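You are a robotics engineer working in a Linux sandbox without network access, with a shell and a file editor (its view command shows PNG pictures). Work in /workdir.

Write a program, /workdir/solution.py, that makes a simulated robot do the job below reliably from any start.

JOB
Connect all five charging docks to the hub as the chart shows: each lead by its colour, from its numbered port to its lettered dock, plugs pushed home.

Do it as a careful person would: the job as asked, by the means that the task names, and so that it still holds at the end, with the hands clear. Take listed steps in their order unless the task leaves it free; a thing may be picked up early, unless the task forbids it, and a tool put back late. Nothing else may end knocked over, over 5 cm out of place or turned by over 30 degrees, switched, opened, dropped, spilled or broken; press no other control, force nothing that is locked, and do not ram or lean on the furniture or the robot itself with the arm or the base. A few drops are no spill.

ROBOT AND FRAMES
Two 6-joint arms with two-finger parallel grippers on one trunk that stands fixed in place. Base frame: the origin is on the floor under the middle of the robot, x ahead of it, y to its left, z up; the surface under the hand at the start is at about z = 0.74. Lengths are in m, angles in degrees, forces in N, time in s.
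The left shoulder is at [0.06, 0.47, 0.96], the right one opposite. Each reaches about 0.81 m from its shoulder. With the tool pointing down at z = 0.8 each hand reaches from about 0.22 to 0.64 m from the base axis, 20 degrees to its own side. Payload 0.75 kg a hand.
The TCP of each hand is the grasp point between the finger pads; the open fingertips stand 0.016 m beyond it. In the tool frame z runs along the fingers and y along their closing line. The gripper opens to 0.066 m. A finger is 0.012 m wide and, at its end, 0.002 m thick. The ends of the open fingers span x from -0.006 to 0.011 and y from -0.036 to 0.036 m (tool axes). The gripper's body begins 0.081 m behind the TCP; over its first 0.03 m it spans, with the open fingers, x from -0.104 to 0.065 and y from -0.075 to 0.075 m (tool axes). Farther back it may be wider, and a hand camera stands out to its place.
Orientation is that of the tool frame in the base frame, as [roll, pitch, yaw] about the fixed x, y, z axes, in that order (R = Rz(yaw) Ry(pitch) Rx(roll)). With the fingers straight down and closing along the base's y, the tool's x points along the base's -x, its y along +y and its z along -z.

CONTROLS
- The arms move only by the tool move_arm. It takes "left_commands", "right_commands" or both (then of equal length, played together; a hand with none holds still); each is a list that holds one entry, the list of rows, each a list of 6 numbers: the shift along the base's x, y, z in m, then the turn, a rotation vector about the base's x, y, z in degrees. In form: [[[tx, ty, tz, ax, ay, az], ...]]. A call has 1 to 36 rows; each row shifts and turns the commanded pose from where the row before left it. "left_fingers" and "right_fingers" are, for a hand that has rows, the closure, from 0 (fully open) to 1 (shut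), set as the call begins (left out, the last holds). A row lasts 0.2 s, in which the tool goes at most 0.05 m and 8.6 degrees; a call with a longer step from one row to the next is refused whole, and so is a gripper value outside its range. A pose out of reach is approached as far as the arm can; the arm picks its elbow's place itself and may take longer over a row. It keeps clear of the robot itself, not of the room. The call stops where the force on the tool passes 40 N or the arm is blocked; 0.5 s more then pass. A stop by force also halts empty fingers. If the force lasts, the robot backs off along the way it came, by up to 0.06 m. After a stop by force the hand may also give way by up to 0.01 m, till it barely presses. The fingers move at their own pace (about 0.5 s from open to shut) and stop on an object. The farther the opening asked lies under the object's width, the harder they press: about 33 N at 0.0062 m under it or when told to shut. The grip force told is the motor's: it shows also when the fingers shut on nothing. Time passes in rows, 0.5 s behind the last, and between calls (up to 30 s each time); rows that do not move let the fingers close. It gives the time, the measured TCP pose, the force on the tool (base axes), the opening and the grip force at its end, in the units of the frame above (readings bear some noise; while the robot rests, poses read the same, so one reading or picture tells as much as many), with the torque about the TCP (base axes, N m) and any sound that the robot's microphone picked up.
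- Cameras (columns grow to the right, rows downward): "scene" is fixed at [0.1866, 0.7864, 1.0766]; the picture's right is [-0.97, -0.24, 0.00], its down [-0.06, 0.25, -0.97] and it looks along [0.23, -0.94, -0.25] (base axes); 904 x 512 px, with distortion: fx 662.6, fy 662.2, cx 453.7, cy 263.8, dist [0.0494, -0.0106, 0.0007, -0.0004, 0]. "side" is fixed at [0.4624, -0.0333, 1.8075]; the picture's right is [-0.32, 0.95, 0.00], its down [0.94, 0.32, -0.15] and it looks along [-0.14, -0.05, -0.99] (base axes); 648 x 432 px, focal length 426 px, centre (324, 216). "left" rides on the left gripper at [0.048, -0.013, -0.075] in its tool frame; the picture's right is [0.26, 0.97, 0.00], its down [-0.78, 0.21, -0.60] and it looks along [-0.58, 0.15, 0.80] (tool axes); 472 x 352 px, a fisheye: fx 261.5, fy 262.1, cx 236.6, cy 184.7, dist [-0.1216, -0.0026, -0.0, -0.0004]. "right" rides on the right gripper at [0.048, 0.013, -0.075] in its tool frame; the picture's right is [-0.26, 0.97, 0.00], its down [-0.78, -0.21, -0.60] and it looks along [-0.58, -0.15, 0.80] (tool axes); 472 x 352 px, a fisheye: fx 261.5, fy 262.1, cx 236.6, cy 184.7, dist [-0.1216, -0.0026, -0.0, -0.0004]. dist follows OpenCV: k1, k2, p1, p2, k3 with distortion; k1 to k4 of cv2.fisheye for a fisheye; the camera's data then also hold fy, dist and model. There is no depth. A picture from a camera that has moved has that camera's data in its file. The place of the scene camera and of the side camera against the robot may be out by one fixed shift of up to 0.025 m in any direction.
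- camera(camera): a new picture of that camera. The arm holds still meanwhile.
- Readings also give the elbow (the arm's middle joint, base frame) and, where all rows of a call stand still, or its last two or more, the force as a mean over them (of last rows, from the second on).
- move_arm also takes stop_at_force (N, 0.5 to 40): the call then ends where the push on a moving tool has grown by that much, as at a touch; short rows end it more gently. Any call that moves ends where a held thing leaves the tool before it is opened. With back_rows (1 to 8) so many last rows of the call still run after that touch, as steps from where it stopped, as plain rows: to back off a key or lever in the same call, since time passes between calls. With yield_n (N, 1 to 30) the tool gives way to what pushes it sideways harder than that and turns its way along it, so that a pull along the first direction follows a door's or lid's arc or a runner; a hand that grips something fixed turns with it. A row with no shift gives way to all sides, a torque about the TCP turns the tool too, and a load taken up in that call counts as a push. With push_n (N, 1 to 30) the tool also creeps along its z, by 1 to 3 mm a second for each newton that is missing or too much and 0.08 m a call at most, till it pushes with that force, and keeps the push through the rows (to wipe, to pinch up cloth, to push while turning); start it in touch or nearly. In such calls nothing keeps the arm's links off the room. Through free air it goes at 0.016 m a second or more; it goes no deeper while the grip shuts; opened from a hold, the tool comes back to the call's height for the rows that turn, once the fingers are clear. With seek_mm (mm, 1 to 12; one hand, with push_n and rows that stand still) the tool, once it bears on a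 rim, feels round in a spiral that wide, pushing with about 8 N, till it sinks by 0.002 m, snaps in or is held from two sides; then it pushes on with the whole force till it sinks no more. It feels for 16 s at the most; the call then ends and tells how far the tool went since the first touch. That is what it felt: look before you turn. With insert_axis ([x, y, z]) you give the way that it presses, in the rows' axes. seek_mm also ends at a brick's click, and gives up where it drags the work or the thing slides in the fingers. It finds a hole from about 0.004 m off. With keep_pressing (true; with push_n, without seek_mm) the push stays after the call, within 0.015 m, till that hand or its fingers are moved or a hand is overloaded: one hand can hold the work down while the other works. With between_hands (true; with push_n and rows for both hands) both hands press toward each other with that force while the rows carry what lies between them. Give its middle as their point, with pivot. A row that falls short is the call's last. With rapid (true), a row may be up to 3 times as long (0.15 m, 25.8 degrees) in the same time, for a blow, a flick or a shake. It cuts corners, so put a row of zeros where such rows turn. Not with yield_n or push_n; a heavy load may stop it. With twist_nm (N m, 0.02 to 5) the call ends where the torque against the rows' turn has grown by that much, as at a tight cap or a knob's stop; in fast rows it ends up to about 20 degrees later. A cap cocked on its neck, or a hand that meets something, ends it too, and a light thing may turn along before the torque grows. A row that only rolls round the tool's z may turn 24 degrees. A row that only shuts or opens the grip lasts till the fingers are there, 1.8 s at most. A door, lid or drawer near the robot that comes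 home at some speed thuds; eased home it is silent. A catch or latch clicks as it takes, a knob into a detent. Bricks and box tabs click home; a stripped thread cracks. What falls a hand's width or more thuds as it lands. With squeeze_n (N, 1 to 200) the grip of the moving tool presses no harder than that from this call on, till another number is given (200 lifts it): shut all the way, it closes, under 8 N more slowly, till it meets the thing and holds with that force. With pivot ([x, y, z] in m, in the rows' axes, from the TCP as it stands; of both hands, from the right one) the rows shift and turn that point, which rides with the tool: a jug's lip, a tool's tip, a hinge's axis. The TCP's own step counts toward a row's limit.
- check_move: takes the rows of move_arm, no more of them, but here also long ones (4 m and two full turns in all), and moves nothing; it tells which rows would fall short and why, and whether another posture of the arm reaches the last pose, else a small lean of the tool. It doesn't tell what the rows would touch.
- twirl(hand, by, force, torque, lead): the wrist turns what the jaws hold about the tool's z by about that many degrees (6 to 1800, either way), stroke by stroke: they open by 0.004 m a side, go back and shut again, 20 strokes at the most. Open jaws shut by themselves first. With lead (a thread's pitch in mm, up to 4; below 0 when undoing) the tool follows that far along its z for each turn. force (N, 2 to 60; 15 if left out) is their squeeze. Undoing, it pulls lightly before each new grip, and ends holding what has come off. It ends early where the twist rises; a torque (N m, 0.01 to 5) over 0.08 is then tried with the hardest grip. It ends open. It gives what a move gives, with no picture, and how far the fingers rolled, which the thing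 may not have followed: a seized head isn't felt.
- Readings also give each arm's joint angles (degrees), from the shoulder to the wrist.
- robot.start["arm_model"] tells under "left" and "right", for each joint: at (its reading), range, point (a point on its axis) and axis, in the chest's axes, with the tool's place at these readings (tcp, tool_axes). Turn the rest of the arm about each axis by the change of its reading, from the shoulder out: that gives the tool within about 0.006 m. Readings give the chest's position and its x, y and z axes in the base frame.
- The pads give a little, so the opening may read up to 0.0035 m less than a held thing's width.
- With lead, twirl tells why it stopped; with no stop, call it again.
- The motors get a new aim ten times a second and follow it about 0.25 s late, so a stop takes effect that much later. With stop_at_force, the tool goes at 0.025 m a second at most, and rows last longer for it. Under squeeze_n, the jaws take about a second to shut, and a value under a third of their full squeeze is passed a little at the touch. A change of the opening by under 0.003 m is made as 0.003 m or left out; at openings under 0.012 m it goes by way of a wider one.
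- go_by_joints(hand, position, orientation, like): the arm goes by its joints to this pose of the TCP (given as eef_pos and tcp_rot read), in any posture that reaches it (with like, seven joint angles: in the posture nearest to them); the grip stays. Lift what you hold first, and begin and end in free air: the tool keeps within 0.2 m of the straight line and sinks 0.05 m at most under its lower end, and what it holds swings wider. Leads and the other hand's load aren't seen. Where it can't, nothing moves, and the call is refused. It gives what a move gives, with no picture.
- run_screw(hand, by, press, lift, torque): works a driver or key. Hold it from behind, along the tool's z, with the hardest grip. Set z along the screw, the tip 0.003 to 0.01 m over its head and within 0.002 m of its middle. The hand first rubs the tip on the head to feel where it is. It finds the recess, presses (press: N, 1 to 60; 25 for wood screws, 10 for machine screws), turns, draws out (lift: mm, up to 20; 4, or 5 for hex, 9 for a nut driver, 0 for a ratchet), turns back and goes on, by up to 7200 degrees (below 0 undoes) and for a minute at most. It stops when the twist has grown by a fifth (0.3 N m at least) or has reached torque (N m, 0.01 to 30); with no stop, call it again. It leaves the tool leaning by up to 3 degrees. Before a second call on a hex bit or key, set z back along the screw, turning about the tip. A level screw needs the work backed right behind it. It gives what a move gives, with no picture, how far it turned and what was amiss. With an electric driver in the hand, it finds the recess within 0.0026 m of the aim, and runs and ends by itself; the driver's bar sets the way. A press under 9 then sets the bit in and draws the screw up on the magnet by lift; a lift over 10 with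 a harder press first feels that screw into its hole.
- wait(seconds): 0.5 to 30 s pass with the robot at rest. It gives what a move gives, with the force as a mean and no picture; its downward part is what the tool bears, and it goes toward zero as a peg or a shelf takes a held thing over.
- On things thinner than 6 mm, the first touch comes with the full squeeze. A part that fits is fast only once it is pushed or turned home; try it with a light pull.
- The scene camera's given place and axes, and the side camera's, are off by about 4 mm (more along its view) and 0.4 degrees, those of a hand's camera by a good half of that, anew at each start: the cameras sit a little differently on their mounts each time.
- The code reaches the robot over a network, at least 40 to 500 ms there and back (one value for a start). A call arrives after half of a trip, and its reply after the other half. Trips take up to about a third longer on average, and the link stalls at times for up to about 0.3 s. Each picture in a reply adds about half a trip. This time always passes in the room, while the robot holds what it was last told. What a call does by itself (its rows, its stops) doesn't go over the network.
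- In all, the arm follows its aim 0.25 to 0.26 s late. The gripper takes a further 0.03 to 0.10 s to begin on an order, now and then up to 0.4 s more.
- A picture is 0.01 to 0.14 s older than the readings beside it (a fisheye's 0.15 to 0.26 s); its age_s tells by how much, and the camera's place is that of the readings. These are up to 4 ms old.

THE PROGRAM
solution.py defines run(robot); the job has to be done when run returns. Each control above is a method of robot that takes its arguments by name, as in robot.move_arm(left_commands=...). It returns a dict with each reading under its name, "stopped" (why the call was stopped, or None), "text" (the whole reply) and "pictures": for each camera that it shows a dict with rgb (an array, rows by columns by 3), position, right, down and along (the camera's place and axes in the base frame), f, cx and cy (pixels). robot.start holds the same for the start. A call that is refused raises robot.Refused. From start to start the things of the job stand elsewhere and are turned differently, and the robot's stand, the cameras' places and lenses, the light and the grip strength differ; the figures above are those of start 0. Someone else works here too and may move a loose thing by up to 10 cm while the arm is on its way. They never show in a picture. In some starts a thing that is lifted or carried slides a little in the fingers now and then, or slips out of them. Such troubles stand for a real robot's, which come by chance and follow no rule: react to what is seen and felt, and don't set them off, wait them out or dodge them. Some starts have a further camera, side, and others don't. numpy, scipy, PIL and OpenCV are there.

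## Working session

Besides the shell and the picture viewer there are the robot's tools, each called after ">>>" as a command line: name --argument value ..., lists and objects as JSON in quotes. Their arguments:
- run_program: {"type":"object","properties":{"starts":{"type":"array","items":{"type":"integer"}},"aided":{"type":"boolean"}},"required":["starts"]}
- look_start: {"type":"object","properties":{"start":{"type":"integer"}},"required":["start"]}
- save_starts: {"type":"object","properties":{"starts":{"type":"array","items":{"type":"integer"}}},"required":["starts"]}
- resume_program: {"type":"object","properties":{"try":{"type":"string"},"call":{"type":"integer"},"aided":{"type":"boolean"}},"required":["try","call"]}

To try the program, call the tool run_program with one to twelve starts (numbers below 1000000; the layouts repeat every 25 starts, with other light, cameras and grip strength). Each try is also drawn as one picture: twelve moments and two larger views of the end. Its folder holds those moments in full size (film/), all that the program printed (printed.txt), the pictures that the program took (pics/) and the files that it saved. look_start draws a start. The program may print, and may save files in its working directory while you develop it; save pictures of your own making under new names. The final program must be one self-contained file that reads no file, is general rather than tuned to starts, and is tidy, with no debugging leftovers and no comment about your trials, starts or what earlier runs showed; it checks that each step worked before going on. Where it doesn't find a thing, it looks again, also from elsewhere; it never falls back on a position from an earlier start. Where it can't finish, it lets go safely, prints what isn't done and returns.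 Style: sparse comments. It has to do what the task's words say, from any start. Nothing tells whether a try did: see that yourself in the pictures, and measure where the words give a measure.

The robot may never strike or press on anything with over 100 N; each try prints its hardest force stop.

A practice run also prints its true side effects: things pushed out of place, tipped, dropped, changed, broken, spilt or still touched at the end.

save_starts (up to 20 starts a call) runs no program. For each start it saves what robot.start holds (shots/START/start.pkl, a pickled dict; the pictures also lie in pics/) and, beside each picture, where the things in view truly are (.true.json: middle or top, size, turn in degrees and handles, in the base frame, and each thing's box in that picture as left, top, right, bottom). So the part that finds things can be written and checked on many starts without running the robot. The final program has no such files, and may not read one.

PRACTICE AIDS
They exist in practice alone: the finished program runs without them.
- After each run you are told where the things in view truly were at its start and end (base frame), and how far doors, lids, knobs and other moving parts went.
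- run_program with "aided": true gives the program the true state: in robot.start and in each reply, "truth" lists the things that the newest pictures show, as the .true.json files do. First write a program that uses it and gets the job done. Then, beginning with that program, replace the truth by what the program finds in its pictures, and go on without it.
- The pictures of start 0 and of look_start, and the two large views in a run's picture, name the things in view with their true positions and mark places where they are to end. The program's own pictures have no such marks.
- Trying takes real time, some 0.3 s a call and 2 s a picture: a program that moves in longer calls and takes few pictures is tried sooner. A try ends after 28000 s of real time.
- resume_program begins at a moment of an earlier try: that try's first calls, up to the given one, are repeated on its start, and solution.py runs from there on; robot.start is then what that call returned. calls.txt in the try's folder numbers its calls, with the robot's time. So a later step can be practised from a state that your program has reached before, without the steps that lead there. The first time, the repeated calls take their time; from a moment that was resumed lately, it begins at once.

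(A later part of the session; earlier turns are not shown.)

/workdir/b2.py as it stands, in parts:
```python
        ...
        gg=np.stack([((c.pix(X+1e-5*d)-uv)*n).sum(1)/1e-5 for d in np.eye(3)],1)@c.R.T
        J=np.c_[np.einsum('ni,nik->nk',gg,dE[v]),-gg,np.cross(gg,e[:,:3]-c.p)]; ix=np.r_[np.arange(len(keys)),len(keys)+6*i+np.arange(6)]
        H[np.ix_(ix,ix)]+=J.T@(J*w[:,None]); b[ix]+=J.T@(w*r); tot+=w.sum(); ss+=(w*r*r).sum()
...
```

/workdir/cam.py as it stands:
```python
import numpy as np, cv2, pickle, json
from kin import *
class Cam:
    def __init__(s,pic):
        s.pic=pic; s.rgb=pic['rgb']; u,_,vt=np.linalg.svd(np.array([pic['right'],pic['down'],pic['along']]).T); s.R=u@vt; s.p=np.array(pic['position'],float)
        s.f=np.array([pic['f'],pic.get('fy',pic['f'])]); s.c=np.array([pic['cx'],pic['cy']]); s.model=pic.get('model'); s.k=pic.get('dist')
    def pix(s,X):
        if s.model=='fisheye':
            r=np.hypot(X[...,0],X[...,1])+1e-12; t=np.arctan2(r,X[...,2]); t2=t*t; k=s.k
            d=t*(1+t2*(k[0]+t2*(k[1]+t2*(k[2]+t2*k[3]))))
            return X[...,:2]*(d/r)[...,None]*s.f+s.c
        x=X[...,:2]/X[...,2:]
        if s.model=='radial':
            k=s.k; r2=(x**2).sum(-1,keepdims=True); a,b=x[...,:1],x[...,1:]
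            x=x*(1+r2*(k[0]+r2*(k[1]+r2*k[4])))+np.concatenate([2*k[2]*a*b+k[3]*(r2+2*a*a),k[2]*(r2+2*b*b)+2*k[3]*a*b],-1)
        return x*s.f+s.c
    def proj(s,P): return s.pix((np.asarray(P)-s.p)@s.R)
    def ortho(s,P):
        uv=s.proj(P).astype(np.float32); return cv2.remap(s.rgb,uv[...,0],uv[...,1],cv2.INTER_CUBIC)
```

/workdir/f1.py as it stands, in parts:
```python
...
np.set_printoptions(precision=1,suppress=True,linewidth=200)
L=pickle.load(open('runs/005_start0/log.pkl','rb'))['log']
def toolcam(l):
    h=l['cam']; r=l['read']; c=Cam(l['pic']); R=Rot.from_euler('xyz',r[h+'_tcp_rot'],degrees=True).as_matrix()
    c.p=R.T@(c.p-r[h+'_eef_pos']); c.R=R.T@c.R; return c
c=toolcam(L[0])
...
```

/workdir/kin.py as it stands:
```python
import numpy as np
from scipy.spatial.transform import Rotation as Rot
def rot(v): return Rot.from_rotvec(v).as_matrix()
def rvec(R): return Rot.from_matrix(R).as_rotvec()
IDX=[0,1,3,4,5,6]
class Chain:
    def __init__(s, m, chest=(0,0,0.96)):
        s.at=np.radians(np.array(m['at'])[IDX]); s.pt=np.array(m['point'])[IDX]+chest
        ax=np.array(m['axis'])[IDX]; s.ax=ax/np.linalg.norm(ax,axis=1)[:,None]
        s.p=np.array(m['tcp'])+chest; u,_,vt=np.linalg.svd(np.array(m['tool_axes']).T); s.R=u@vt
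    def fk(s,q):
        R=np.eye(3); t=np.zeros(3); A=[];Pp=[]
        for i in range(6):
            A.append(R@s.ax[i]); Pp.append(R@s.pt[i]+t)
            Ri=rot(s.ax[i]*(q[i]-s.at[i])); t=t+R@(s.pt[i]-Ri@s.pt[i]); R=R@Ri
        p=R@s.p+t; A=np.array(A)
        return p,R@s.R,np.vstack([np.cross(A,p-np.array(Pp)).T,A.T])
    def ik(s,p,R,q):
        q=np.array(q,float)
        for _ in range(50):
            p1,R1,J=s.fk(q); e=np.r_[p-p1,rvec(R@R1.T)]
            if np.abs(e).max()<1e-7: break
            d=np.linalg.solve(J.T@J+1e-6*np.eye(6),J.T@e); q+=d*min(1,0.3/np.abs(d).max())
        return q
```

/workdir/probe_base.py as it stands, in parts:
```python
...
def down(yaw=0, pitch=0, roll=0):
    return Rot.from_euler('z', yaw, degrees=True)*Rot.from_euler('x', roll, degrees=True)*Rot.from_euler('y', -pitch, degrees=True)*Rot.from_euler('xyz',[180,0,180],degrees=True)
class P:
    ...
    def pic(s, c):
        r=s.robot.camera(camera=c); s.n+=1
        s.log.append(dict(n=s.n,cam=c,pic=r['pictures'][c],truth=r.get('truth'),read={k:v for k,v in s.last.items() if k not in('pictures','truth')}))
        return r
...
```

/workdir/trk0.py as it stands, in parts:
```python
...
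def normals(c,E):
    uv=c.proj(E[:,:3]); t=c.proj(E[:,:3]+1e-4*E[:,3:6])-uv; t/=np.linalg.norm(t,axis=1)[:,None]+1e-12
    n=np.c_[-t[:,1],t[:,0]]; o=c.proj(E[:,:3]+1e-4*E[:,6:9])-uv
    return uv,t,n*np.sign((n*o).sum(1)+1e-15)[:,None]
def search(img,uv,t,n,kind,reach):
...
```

```bash
cd /workdir; cat > f2.py <<'EOF'
from trk0 import *
from scipy.optimize import least_squares
np.set_printoptions(precision=1,suppress=True,linewidth=200)
L=pickle.load(open('runs/005_start0/log.pkl','rb'))['log']
def toolcam(pic,r,h):
    c=Cam(pic); R=Rot.from_euler('xyz',r[h+'_tcp_rot'],degrees=True).as_matrix()
    c.p=R.T@(c.p-r[h+'_eef_pos']); c.R=R.T@c.R; return c
V=[(toolcam(l['pic'],l['read'],l['cam']),l['read'][l['cam']+'_width'],l['cam']) for l in L[:12] if l['read'][l['cam']+'_width']>0.005]
for i in range(27):
    s=pickle.load(open(f'shots/{i}/start.pkl','rb'))
    for h in ('left','right'):
        if i or True: V.append((toolcam(s['pictures'][h],s,h),0.066,h if i==0 else h+str(i)))
ids=sorted({v[2] for v in V}); mount={k:np.zeros(6) for k in ids}
x=np.array([6.9,0.5,15.8, 17.5,24,-36.7, -2.3,0,15.8, -27.8,6.8,-51.6])/1000
def elems(x,w):
    a,b,c,d=x.reshape(4,3); P=[];T=[];O=[]
    for s in (-1,1):
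        for p,q,ts,o in ((a,b,np.linspace(.06,.7,14),(1,1,0.5)),(c,d,np.linspace(.04,.8,20),(-1,-1,0.2)),(a*[1,0,1]+c*[0,1,0],c,np.linspace(.25,.75,4),(0,-1,1))):
            for t in ts:
                P.append((p+t*(q-p)+[0,w/2,0])*[1,s,1]); T.append((q-p)*[1,s,1]/np.linalg.norm(q-p)); O.append(np.multiply(o,[1,s,1]))
    return np.c_[P,T,O]
imgs=[cv2.GaussianBlur(np.sqrt(v[0].rgb.astype(np.float32).mean(2))*16,(0,0),0.5) for v in V]; base=[(v[0].R,v[0].p) for v in V]
for reach in (10,8,8,6,4,3,3,2,2,2,2):
    N=12+6*len(ids); H=np.zeros((N,N)); b=np.zeros(N); tw=ss=0
    for (c,w,k),img,(R0,p0) in zip(V,imgs,base):
        c.R=rot(mount[k][3:])@R0; c.p=p0+mount[k][:3]
        e=elems(x,w); dE=np.stack([(elems(x+1e-5*d,w)[:,:3]-e[:,:3])/1e-5 for d in np.eye(12)],-1)
        uv,t,n=normals(c,e); off,st=search(img,uv,t,n,np.zeros(len(e)),reach); r=-off; wt=np.clip(st/10,0,1)**2/(1+(r/(0.4*reach))**2)**2
        if w<0.025: wt[np.sign(e[:,1])==np.sign(c.p[1])]*=np.r_[np.ones(14),np.zeros(24)]
        X=(e[:,:3]-c.p)@c.R; gg=np.stack([((c.pix(X+1e-5*d)-uv)*n).sum(1)/1e-5 for d in np.eye(3)],1)@c.R.T
        J=np.c_[np.einsum('ni,nik->nk',gg,dE),-gg,np.cross(gg,e[:,:3]-c.p)]; ix=np.r_[np.arange(12),12+6*ids.index(k)+np.arange(6)]
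        H[np.ix_(ix,ix)]+=J.T@(J*wt[:,None]); b[ix]+=J.T@(wt*r); tw+=wt.sum(); ss+=(wt*r*r).sum()
    for i,k in enumerate(ids):
        j=12+6*i+np.arange(6); pw=np.array([1/0.0015**2]*3+[1/0.003**2]*3); H[j,j]+=pw; b[j]+=pw*mount[k]
    H[np.arange(12),np.arange(12)]+=1e5; H[[2,8,5,11],[2,8,5,11]]+=1e12
    d=-np.linalg.solve(H,b); x+=d[:12]
    for i,k in enumerate(ids): mount[k]+=d[12+6*i:][:6]
print(tw,np.sqrt(ss/tw),x.reshape(4,3)*1000)
M=np.array([mount[k] for k in ids]); print('sd',M.std(0)*1000,'mean',M.mean(0)*1000, mount['left']*1000,mount['right']*1000)
for h in ('left','right'):
    G=np.array([b_[1] for b_,v in zip(base,V) if v[2].startswith(h)]); A=np.array([v[0].p for v in V if v[2].startswith(h)])
    print(h,'given',G.mean(0)*1000,G.std(0)*1000,'fit',A.mean(0)*1000,A.std(0)*1000)
a,b_,c_,d=x.reshape(4,3)*1000
bump=[(18+7.5*np.cos(t),y,-46.5+10*np.sin(t)) for t in np.radians([-90,-55,-20,15,50,90]) for y in (5,25.5)]
HULLS=[[a,a*[1,0,1],c_,c_+[0,1,0],b_,(17.5,5,-36.7),d,(-27.8,26,-51.6),(-28,7,-57),(16.5,26,-56.5)],bump,[(17,7,-55),(17,26.5,-55),(17.5,26.5,-70),(17.5,8,-70),(-27,9,-55),(-27,26,-55),(-25,12,-70)]]
def fmask(c,w):
    m=np.zeros(c.rgb.shape[:2],np.uint8)
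    for s in (-1,1):
        for hull in HULLS:
            X=((np.array(hull)/1000+[0,w/2,0])*[1,s,1]-c.p)@c.R; X=X/X[:,2:]
            X=X[cv2.convexHull(X[:,:2].astype(np.float32),returnPoints=False)[:,0]]; X/=np.linalg.norm(X,axis=1)[:,None]
            t=np.linspace(0,1,8)[:,None]; D=(X[:,None]*(1-t)+np.roll(X,-1,0)[:,None]*t).reshape(-1,3)
            cv2.fillPoly(m,[c.pix(D).round().astype(np.int32)],1)
    return m
out=[]
for i in (0,2,4,5,7,9):
    c,w,k=V[i]; im=((c.rgb[...,::-1]/255.)**0.6*255).astype(np.uint8); m=fmask(c,w); im[cv2.morphologyEx(m,cv2.MORPH_GRADIENT,np.ones((2,2)))>0]=(0,0,255); out.append(im)
cv2.imwrite('v/b.png',np.vstack([np.hstack(out[:3]),np.hstack(out[3:])]))
EOF
python3 f2.py
```

```text
3080.85820866013 0.1652890693410018 [[  7.8   2.7  15.8]
 [ 18.4  25.3 -36.7]
 [ -1.7   0.1  15.8]
 [-25.7   6.6 -51.6]]
sd [1.7 1.5 1.9 1.1 0.6 1.4] mean [ 0.   0.4  0.2 -0.6  0.   0.2] [-0.   0.8  0.5 -2.4  0.4  2.3] [ 2.4  0.8 -2.6 -3.3  1.3  2.3]
left given [ 47.5 -12.8 -75.9] [0.5 0.5 0.2] fit [ 47.6 -12.  -75.5] [1.3 1.3 1.5]
right given [ 47.6  12.8 -75.1] [0.5 0.6 0.3] fit [ 47.9  12.9 -75.5] [1.8 1.2 2. ]
```

View /workdir/v/b.png

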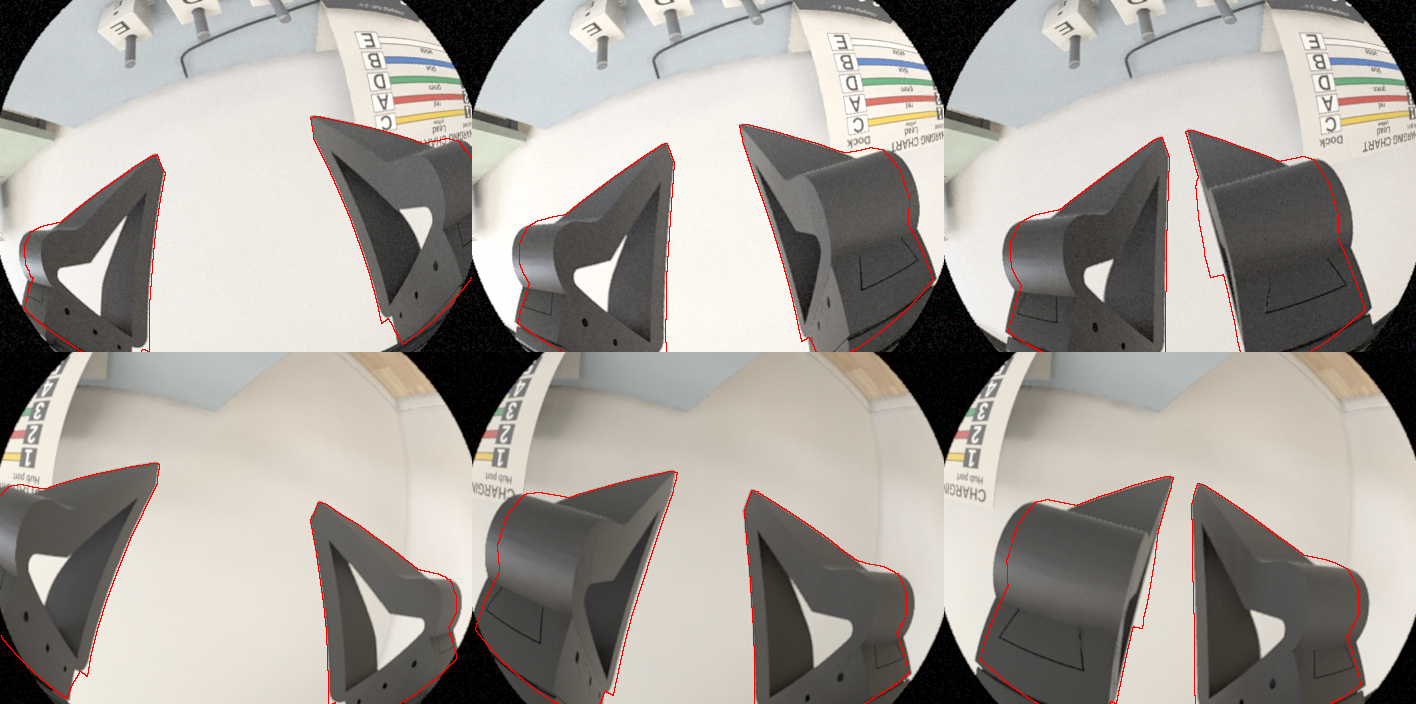

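```bash
cd /workdir; cat > exp_base.py <<'EOF'
class X:
    def __init__(s,robot,h,cp,cR,name):
        s.robot=robot; s.h=h; s.name=name; s.c=Chain(robot.start['arm_model'][h]); s.sense(robot.start); s.qc=s.c.ik(cp,cR,s.q); s.log=[]
        s.w=np.radians([0.3,0.75,0.35,0.1,0.15,0.1]); s.b=np.radians([0.05,0.6,1.15,-1.0,-0.5,0.85]); s.n=0
    def sense(s,r):
        h=s.h; s.r=r; s.p=np.array(r[h+'_eef_pos']); s.R=Rot.from_euler('xyz',r[h+'_tcp_rot'],degrees=True).as_matrix()
        s.q=s.c.ik(s.p,s.R,np.radians(np.array(r[h+'_joint angles'])[IDX])); s.J=s.c.fk(s.q)[2]; s.F=np.r_[r[h+'_wrist_force'],r[h+'_torque']]
    def send(s,qs,hold=0,**k):
        rows=[]; p0,R0,_=s.c.fk(s.qc)
        for q in qs:
            p,R,_=s.c.fk(q); rows.append(list(p-p0)+list(np.degrees(rvec(R@R0.T)))); p0,R0=p,R
        r=s.robot.move_arm(**{s.h+'_commands':[rows+[[0]*6]*hold]},**k); s.qc=qs[-1]; s.sense(r); s.n+=1
        if 'commanded pose is now' in r['text']: s.qc=s.q.copy()
        s.log.append((s.qc.copy(),s.q.copy(),s.F.copy(),s.J.copy()))
        return r
    def truth(s):
        return [(x['centre'],x['yaw'],x['tilt']) for x in s.robot.camera(camera=s.h)['truth'] if x['name']==s.name]
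    def show(s,tag,ref,R,truth=False):
        print(s.n,tag,((s.p-ref)*1000).round(1),np.degrees(rvec(s.R@R.T)).round(1),'F',s.F[:3],'e',np.degrees(s.q-s.qc).round(2),s.r['stopped'] or '',[l for l in s.r['text'].split('\n') if not l.startswith(('left','right','chest','time'))] or '',s.truth() if truth else '')
    def step(s,p,R,learn=True):
        qt=s.c.ik(p,R,s.q); d=qt-s.q; q0=s.q.copy()
        s.send([qt-s.b+np.clip(d/np.radians(0.1),-1,1)*s.w])
        if learn:
            mv=np.abs(s.q-q0)>np.radians(0.08); s.b=s.b+0.4*np.where(mv,s.q-s.qc+np.sign(s.q-q0)*s.w-s.b,s.q-qt)
def from_log(robot,run,n,h,name):
    m=[m for m in pickle.load(open('/workdir/runs/%s/log.pkl'%run,'rb'))['moves'] if m['n']==n][0]
    return X(robot,h,m['cp'],m['cR'],name)
np.set_printoptions(suppress=True,linewidth=200)
EOF
cat kin.py probe_base.py exp_base.py > solution.py; cat >> solution.py <<'EOF'
def run(robot):
    x=from_log(robot,'005_start0',49,'right','yellow flat plug'); R=down(0.5,35).as_matrix(); ref=np.array([0.4977,-0.0564,0.7868])
    for d in (-10,-8,-6,-4,-2.5,-1):
        x.step(ref+[d/1000,0,0],R); x.show('a',ref,R)
    for d in (1,3):
        x.step(ref+[d/1000,0,0],R,False); x.show('c',ref,R,True)
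    K=np.degrees(1)*np.array([1.2,1.1,1.5,0.5,1.0,0.5])
    def push(F):
        qt=x.c.ik(np.r_[x.p[0],ref[1:]],R,x.q); dq=x.J.T@np.r_[F,0,0,0]/K; dirn=np.sign(np.linalg.solve(x.J,[1,0,0,0,0,0]))
        q=qt-x.b+dq+dirn*x.w; x.send([x.qc+(q-x.qc)*t for t in (.33,.67,1)],hold=3); x.show(str(F),ref,R,True)
    for f in (3,6,10,15,20): push([f,0,0])
    if x.p[0]-ref[0]>0.005:
        for F in ([15,8,0],[15,-8,0],[15,0,8],[15,0,-8],[5,0,0],[0,0,0]): push(F)
    pickle.dump(x.log,open('log.pkl','wb'))
EOF
```

```text
(no output)
```

>>> resume_program --try "005_start0" --call 49 --aided true

```text
start 0: the program ran to its end; ended at 82 s after 32 calls; force stops 2, the hardest at 40 N; side effects: dw yellow usb is still touched; picture: runs/008_start0/film.png
truly, at the start (base frame, m): red lead middle [0.288, 0.118, 0.742]; red flat plug middle [0.413, 0.122, 0.745], turned -109.0 degrees; red round plug middle [0.383, 0.037, 0.746], turned -109.0 degrees; blue lead middle [0.261, -0.404, 0.742]; blue flat plug middle [0.369, -0.341, 0.745], turned -81.0 degrees; blue round plug middle [0.384, -0.43, 0.746], turned -81.0 degrees; yellow lead middle [0.306, -0.061, 0.742]; yellow flat plug middle [0.43, -0.044, 0.745], turned -103.0 degrees; yellow round plug middle [0.409, -0.132, 0.746], turned -104.0 degrees; green lead middle [0.273, 0.232, 0.742]; green flat plug middle [0.386, 0.288, 0.745], turned -85.0 degrees; green round plug middle [0.394, 0.198, 0.746], turned -85.0 degrees; white lead middle [0.285, -0.197, 0.742]; white flat plug middle [0.41, -0.184, 0.745], turned -105.0 degrees; white round plug middle [0.387, -0.271, 0.746], turned -105.0 degrees; docked battery middle [0.572, -0.225, 0.805], turned -90.0 degrees
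truly, at the end (base frame, m): red lead middle [0.288, 0.118, 0.742]; red flat plug middle [0.413, 0.122, 0.745], turned -109.0 degrees; red round plug middle [0.383, 0.037, 0.746], turned -109.0 degrees; blue lead middle [0.261, -0.404, 0.742]; blue flat plug middle [0.369, -0.341, 0.745], turned -81.0 degrees; blue round plug middle [0.384, -0.43, 0.746], turned -81.0 degrees; yellow lead middle [0.359, -0.052, 0.745]; yellow flat plug middle [0.51, -0.055, 0.769], turned -90.0 degrees; yellow round plug middle [0.409, -0.133, 0.746], turned -102.0 degrees; green lead middle [0.273, 0.232, 0.742]; green flat plug middle [0.386, 0.288, 0.745], turned -85.0 degrees; green round plug middle [0.394, 0.198, 0.746], turned -85.0 degrees; white lead middle [0.285, -0.197, 0.742]; white flat plug middle [0.41, -0.184, 0.745], turned -105.0 degrees; white round plug middle [0.387, -0.271, 0.746], turned -105.0 degrees; docked battery middle [0.572, 0.11, 0.805], turned -90.0 degrees
4.9  -5.6  -4.8] e [ 3.9   0.65  2.8   0.85 -0.29  0.89]   [([0.506, -0.055, 0.773], -90.0, 91)]
12 [15, 0, 0] [ 8.2 -0.2  1.8] [ 0.1 -0.6  0.4] F [-22.9  -5.3  -6.2] e [ 5.4   1.19  3.38  1.65 -0.53  0.99]  ['heard: snap'] [([0.51, -0.056, 0.774], -89.0, 90)]
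13 [20, 0, 0] [8.3 0.  2.6] [-0.4 -0.4  0.2] F [ 0.4 -1.2  1.5] e [0. 0. 0. 0. 0. 0.] stopped in row 6 (right hand): the arm was blocked; the commanded pose is now the measured one ['stops so far: 1', 'stopped in row 6 (right hand): the arm was blocked; the commanded pose is now the measured one'] [([0.51, -0.055, 0.774], -90.0, 89)]
14 [15, 8, 0] [8.6 0.5 3.1] [-0.   0.5 -0.4] F [-1.1 -0.5  2.1] e [0. 0. 0. 0. 0. 0.] stopped in row 5 (right hand): the force on the tool passed its limit at 40 N (the readings are from after the stop); the commanded pose is now the measured one ['stops so far: 2, the hardest at 40 N', 'stopped in row 5 (right hand): the force on the tool passed its limit at 40 N (the readings are from after the stop); the commanded pose is now the measured one'] [([0.511, -0.055, 0.775], -91.0, 88)]
15 [15, -8, 0] [8.6 0.2 3.1] [-0.7  0.2  0. ] F [ 0.  -1.4  1.5] e [0. 0. 0. 0. 0. 0.] stopped in row 5 (right hand): the arm was blocked; the commanded pose is now the measured one ['stops so far: 3, the hardest at 40 N', 'stopped in row 5 (right hand): the arm was blocked; the commanded pose is now the measured one'] [([0.51, -0.055, 0.775], -90.0, 88)]
16 [15, 0, 8] [9.9 0.6 6.5] [-0.7  0.1 -0.3] F [-1.3 -0.9  2.5] e [0. 0. 0. 0. 0. 0.] stopped in row 6 (right hand): the force on the tool passed its limit at 40 N (the readings are from after the stop); the commanded pose is now the measured one ['stops so far: 4, the hardest at 40 N', 'stopped in row 6 (right hand): the force on the tool passed its limit at 40 N (the readings are from after the stop); the commanded pose is now the measured one'] [([0.51, -0.055, 0.777], -90.0, 81)]
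17 [15, 0, -8] [11.5  0.7 -3.9] [-1.  -0.1  0.6] F [-23.6  -6.2  19.7] e [ 5.79 -2.39  0.88  0.77  0.3   0.35]  ['stops so far: 4, the hardest at 40 N'] [([0.51, -0.055, 0.769], -90.0, 104)]
18 [5, 0, 0] [11.4  0.6 -3.7] [-0.7  0.6  0.1] F [-11.9  -5.5  -1.7] e [ 2.31  0.94  1.32  0.87  0.41 -0.  ]  ['stops so far: 4, the hardest at 40 N'] [([0.51, -0.055, 0.769], -90.0, 104)]
19 [0, 0, 0] [11.4  0.6 -3.6] [-0.4  0.7  0. ] F [-3.4  0.6  1. ] e [ 0.52  0.38  0.71 -0.02  0.09  0.03]  ['stops so far: 4, the hardest at 40 N'] [([0.51, -0.055, 0.769], -90.0, 104)]
```

```bash
cd /workdir; head -11 runs/008_start0/printed.txt | cut -c1-200; python3 - <<'EOF'
import pickle,numpy as np,cv2,glob
np.set_printoptions(precision=2,suppress=True,linewidth=200)
L=pickle.load(open('runs/008_start0/log.pkl','rb'))
for qc,q,F,J in L:
    if np.abs(q-qc).max()>0: print(np.degrees(q-qc),J.T@F)
fs=sorted(glob.glob('runs/008_start0/pics/*right.png')); print(len(fs))
ims=[cv2.resize(cv2.imread(f)[::-1,::-1][130:290,160:320],None,fx=3,fy=3,interpolation=cv2.INTER_CUBIC) for f in [fs[i] for i in (-13,-10,-8,-1)]]
cv2.imwrite('v/b.png',np.hstack(ims))
EOF
```

```text
1 a [-10.    1.4   2.1] [ 0.4 -0.2 -0.1] F [-0.7 -1.3  1.1] e [ 0.43 -0.34  1.25 -1.   -0.47  1.33]   
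2 a [-9.3  0.8  1.4] [ 0.2 -0.2  0.1] F [-2.6 -1.9  0.8] e [ 0.54 -0.55  1.94 -1.48 -0.96  1.62]   
3 a [-7.3 -1.  -1.1] [-0.2  0.4  0.2] F [-3.8 -5.1  0.8] e [ 0.4  -0.46  1.97 -0.83 -0.86  0.78]   
4 a [-5.1  0.   0.2] [-0.2  0.1 -0.2] F [-4.5 -5.4  2.1] e [ 0.57 -0.38  1.67 -0.78 -0.36  0.88]   
5 a [-3.6  0.8 -1.2] [0.1 0.  0.1] F [-2.4 -3.3  1.9] e [ 0.61 -0.31  1.85 -1.11 -0.51  1.37]   
6 a [-1.7  0.1  0.4] [-0.   0.1 -0.2] F [-4.3 -5.1  2.3] e [ 0.6  -0.33  1.74 -0.99 -0.47  1.26]   
7 c [-0.5  0.6  0.2] [ 0.2  0.  -0. ] F [-6.9 -6.1  3.8] e [ 0.69 -0.58  2.13 -1.11 -0.55  1.63]   [([0.502, -0.055, 0.772], -90.0, 90)]
8 c [-0.4  0.9  0.3] [-0.1  0.2  0.1] F [-7.1 -6.9  4.5] e [ 0.86 -0.66  2.18 -0.95 -0.52  1.26]   [([0.502, -0.054, 0.772], -90.0, 90)]
9 [3, 0, 0] [-0.4  1.3  0.3] [-0.   0.2  0.3] F [-8.8 -1.3  2.2] e [ 1.6   0.    1.82  0.09 -0.45  0.49]   [([0.502, -0.054, 0.772], -90.0, 90)]
10 [6, 0, 0] [1.4 0.3 1.3] [-0.2 -0.4  0.2] F [-12.   -6.7   1.4] e [ 2.61  0.28  2.29 -0.22 -0.35  1.2 ]   [([0.504, -0.055, 0.773], -90.0, 91)]
11 [10, 0, 0] [3.5 0.1 1.3] [-0.2 -0.3  0.3] F [-14.9  -5.6  -4.8] e [ 3.9   0.65  2.8   0.85 -0.29  0.89]   [([0.506, -0.055, 0.773], -90.0, 91)]
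[ 0.43 -0.34  1.25 -1.   -0.47  1.33] [-0.36 -0.42  0.09  0.03  0.28  0.09]
[ 0.54 -0.55  1.94 -1.48 -0.96  1.62] [0.18 0.07 0.75 0.26 0.46 0.08]
[ 0.4  -0.46  1.97 -0.83 -0.86  0.78] [-0.65  0.6   1.77  0.25  1.08  0.03]
[ 0.57 -0.38  1.67 -0.78 -0.36  0.88] [-0.48 -0.06  1.55  0.24  1.12  0.04]
[ 0.61 -0.31  1.85 -1.11 -0.51  1.37] [-0.5  -0.37  0.75  0.07  0.75  0.03]
[ 0.6  -0.33  1.74 -0.99 -0.47  1.26] [-0.41 -0.25  1.35  0.16  1.03 -0.  ]
[ 0.69 -0.58  2.13 -1.11 -0.55  1.63] [ 0.17 -0.72  1.63  0.28  1.33  0.01]
[ 0.86 -0.66  2.18 -0.95 -0.52  1.26] [-0.19 -1.    1.64  0.24  1.56  0.08]
[ 1.6   0.    1.82  0.09 -0.45  0.49] [ 3.01 -0.15  1.39  0.74  0.58  0.01]
[ 2.61  0.28  2.29 -0.22 -0.35  1.2 ] [2.01 1.38 3.62 1.06 1.67 0.  ]
[ 3.9   0.65  2.8   0.85 -0.29  0.89] [ 3.74  5.39  6.08  2.02  1.71 -0.03]
[ 5.4   1.19  3.38  1.65 -0.53  0.99] [7.08 7.1  8.09 3.11 1.98 0.06]
[ 5.79 -2.39  0.88  0.77  0.3   0.35] [ 6.81 -8.26 -0.19  0.95  1.82  0.06]
[ 2.31  0.94  1.32  0.87  0.41 -0.  ] [ 2.47  3.3   4.45  1.35  1.71 -0.06]
[ 0.52  0.38  0.71 -0.02  0.09  0.03] [ 1.55 -0.01  0.49  0.29  0.33 -0.06]
13
```

View /workdir/v/b.png

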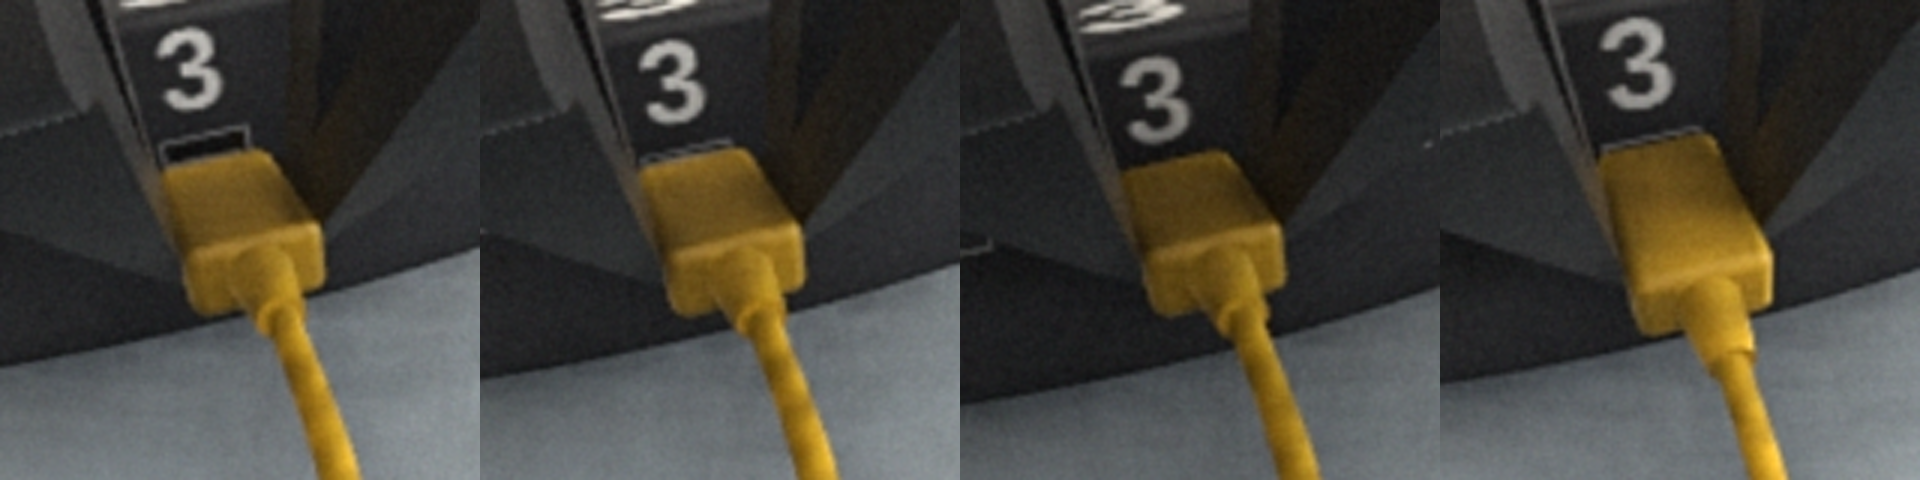

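```bash
cd /workdir; ls -la; cat kin.py; cat cam.py; cat probe_base.py; cat exp_base.py
```

```text
total 740
drwxr-xr-x  7 agent agent   4096 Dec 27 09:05 .
drwxr-xr-x 22 root  root    4096 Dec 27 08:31 ..
-rw-r--r--  1 agent agent   1079 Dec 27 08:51 b1.py
-rw-r--r--  1 agent agent   3201 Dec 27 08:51 b2.py
-rw-r--r--  1 agent agent   1101 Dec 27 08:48 cam.py
-rw-r--r--  1 agent agent   1967 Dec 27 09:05 exp_base.py
-rw-r--r--  1 agent agent   1550 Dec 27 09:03 f1.py
-rw-r--r--  1 agent agent   4052 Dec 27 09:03 f2.py
-rw-r--r--  1 agent agent   1119 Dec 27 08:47 kin.py
drwxr-xr-x  2 agent agent   4096 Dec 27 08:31 pics
-rw-r--r--  1 agent agent 338036 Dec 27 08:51 poses004.pkl
-rw-r--r--  1 agent agent 338557 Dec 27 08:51 poses004b.pkl
-rw-r--r--  1 agent agent   1819 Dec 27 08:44 probe_base.py
drwxr-xr-x  8 agent agent   4096 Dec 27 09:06 runs
drwxr-xr-x 30 agent agent   4096 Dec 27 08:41 shots
-rw-r--r--  1 agent agent   5734 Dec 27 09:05 solution.py
drwxr-xr-x  3 agent agent   4096 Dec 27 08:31 start0
-rw-r--r--  1 agent agent   4919 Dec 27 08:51 trk0.py
drwxr-xr-x  2 agent agent   4096 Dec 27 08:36 v
import numpy as np
from scipy.spatial.transform import Rotation as Rot
def rot(v): return Rot.from_rotvec(v).as_matrix()
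def rvec(R): return Rot.from_matrix(R).as_rotvec()
IDX=[0,1,3,4,5,6]
class Chain:
    def __init__(s, m, chest=(0,0,0.96)):
        s.at=np.radians(np.array(m['at'])[IDX]); s.pt=np.array(m['point'])[IDX]+chest
        ax=np.array(m['axis'])[IDX]; s.ax=ax/np.linalg.norm(ax,axis=1)[:,None]
        s.p=np.array(m['tcp'])+chest; u,_,vt=np.linalg.svd(np.array(m['tool_axes']).T); s.R=u@vt
    def fk(s,q):
        R=np.eye(3); t=np.zeros(3); A=[];Pp=[]
        for i in range(6):
            A.append(R@s.ax[i]); Pp.append(R@s.pt[i]+t)
            Ri=rot(s.ax[i]*(q[i]-s.at[i])); t=t+R@(s.pt[i]-Ri@s.pt[i]); R=R@Ri
        p=R@s.p+t; A=np.array(A)
        return p,R@s.R,np.vstack([np.cross(A,p-np.array(Pp)).T,A.T])
    def ik(s,p,R,q):
        q=np.array(q,float)
        for _ in range(50):
            p1,R1,J=s.fk(q); e=np.r_[p-p1,rvec(R@R1.T)]
            if np.abs(e).max()<1e-7: break
            d=np.linalg.solve(J.T@J+1e-6*np.eye(6),J.T@e); q+=d*min(1,0.3/np.abs(d).max())
        return q
import numpy as np, cv2, pickle, json
from kin import *
class Cam:
    def __init__(s,pic):
        s.pic=pic; s.rgb=pic['rgb']; u,_,vt=np.linalg.svd(np.array([pic['right'],pic['down'],pic['along']]).T); s.R=u@vt; s.p=np.array(pic['position'],float)
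        s.f=np.array([pic['f'],pic.get('fy',pic['f'])]); s.c=np.array([pic['cx'],pic['cy']]); s.model=pic.get('model'); s.k=pic.get('dist')
    def pix(s,X):
        if s.model=='fisheye':
            r=np.hypot(X[...,0],X[...,1])+1e-12; t=np.arctan2(r,X[...,2]); t2=t*t; k=s.k
            d=t*(1+t2*(k[0]+t2*(k[1]+t2*(k[2]+t2*k[3]))))
            return X[...,:2]*(d/r)[...,None]*s.f+s.c
        x=X[...,:2]/X[...,2:]
        if s.model=='radial':
            k=s.k; r2=(x**2).sum(-1,keepdims=True); a,b=x[...,:1],x[...,1:]
            x=x*(1+r2*(k[0]+r2*(k[1]+r2*k[4])))+np.concatenate([2*k[2]*a*b+k[3]*(r2+2*a*a),k[2]*(r2+2*b*b)+2*k[3]*a*b],-1)
        return x*s.f+s.c
    def proj(s,P): return s.pix((np.asarray(P)-s.p)@s.R)
    def ortho(s,P):
        uv=s.proj(P).astype(np.float32); return cv2.remap(s.rgb,uv[...,0],uv[...,1],cv2.INTER_CUBIC)
import numpy as np, time, pickle
from scipy.spatial.transform import Rotation as Rot
def down(yaw=0, pitch=0, roll=0):
    return Rot.from_euler('z', yaw, degrees=True)*Rot.from_euler('x', roll, degrees=True)*Rot.from_euler('y', -pitch, degrees=True)*Rot.from_euler('xyz',[180,0,180],degrees=True)
class P:
    def __init__(s, robot):
        s.robot=robot; st=robot.start; s.last=st; s.log=[]; s.n=0
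        s.cmd = {h: [np.array(st[h+'_eef_pos']), Rot.from_euler('xyz', st[h+'_tcp_rot'], degrees=True)] for h in ('left','right')}
    def go(s, h, p, R=None, fingers=None, step=0.03, hold=0, quiet=False, **kw):
        p0, R0 = s.cmd[h]
        if R is None: R=R0
        d = np.array(p) - p0
        rv = (R * R0.inv()).as_rotvec(degrees=True)
        n = int(max(1, np.ceil(np.linalg.norm(d)/step), np.ceil(np.linalg.norm(rv)/6)))
        rows = [list(d/n)+list(rv/n)]*n+[[0]*6]*hold
        a = {h+'_commands': [rows]}
        if fingers is not None: a[h+'_fingers'] = fingers
        r = s.robot.move_arm(**a, **kw); s.n+=1
        s.cmd[h] = [np.array(p), R]; s.last=r
        e=(Rot.from_euler('xyz', r[h+'_tcp_rot'], degrees=True)*R.inv()).as_rotvec(degrees=True)
        if not quiet: print(s.n, h[0], np.round(p,4), 'err', np.round((np.array(r[h+'_eef_pos'])-p)*1000,1), np.round(e,1), 'F', r[h+'_wrist_force'], 'w', r[h+'_width'], r[h+'_finger_force'], r['stopped'] or '')
        return r
    def rel(s,h,d,**kw):
        return s.go(h,s.cmd[h][0]+np.array(d),**kw)
    def pic(s, c):
        r=s.robot.camera(camera=c); s.n+=1
        s.log.append(dict(n=s.n,cam=c,pic=r['pictures'][c],truth=r.get('truth'),read={k:v for k,v in s.last.items() if k not in('pictures','truth')}))
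        return r
    def save(s):
        pickle.dump(dict(log=s.log,arm=s.robot.start.get('arm_model')),open('log.pkl','wb'))
class X:
    def __init__(s,robot,h,cp,cR,name):
        s.robot=robot; s.h=h; s.name=name; s.c=Chain(robot.start['arm_model'][h]); s.sense(robot.start); s.qc=s.c.ik(cp,cR,s.q); s.log=[]
        s.w=np.radians([0.3,0.75,0.35,0.1,0.15,0.1]); s.b=np.radians([0.05,0.6,1.15,-1.0,-0.5,0.85]); s.n=0
    def sense(s,r):
        h=s.h; s.r=r; s.p=np.array(r[h+'_eef_pos']); s.R=Rot.from_euler('xyz',r[h+'_tcp_rot'],degrees=True).as_matrix()
        s.q=s.c.ik(s.p,s.R,np.radians(np.array(r[h+'_joint angles'])[IDX])); s.J=s.c.fk(s.q)[2]; s.F=np.r_[r[h+'_wrist_force'],r[h+'_torque']]
    def send(s,qs,hold=0,**k):
        rows=[]; p0,R0,_=s.c.fk(s.qc)
        for q in qs:
            p,R,_=s.c.fk(q); rows.append(list(p-p0)+list(np.degrees(rvec(R@R0.T)))); p0,R0=p,R
        r=s.robot.move_arm(**{s.h+'_commands':[rows+[[0]*6]*hold]},**k); s.qc=qs[-1]; s.sense(r); s.n+=1
        if 'commanded pose is now' in r['text']: s.qc=s.q.copy()
        s.log.append((s.qc.copy(),s.q.copy(),s.F.copy(),s.J.copy()))
        return r
    def truth(s):
        return [(x['centre'],x['yaw'],x['tilt']) for x in s.robot.camera(camera=s.h)['truth'] if x['name']==s.name]
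    def show(s,tag,ref,R,truth=False):
        print(s.n,tag,((s.p-ref)*1000).round(1),np.degrees(rvec(s.R@R.T)).round(1),'F',s.F[:3],'e',np.degrees(s.q-s.qc).round(2),s.r['stopped'] or '',[l for l in s.r['text'].split('\n') if not l.startswith(('left','right','chest','time'))] or '',s.truth() if truth else '')
    def step(s,p,R,learn=True):
        qt=s.c.ik(p,R,s.q); d=qt-s.q; q0=s.q.copy()
        s.send([qt-s.b+np.clip(d/np.radians(0.1),-1,1)*s.w])
        if learn:
            mv=np.abs(s.q-q0)>np.radians(0.08); s.b=s.b+0.4*np.where(mv,s.q-s.qc+np.sign(s.q-q0)*s.w-s.b,s.q-qt)
def from_log(robot,run,n,h,name):
    m=[m for m in pickle.load(open('/workdir/runs/%s/log.pkl'%run,'rb'))['moves'] if m['n']==n][0]
    return X(robot,h,m['cp'],m['cR'],name)
np.set_printoptions(suppress=True,linewidth=200)
```

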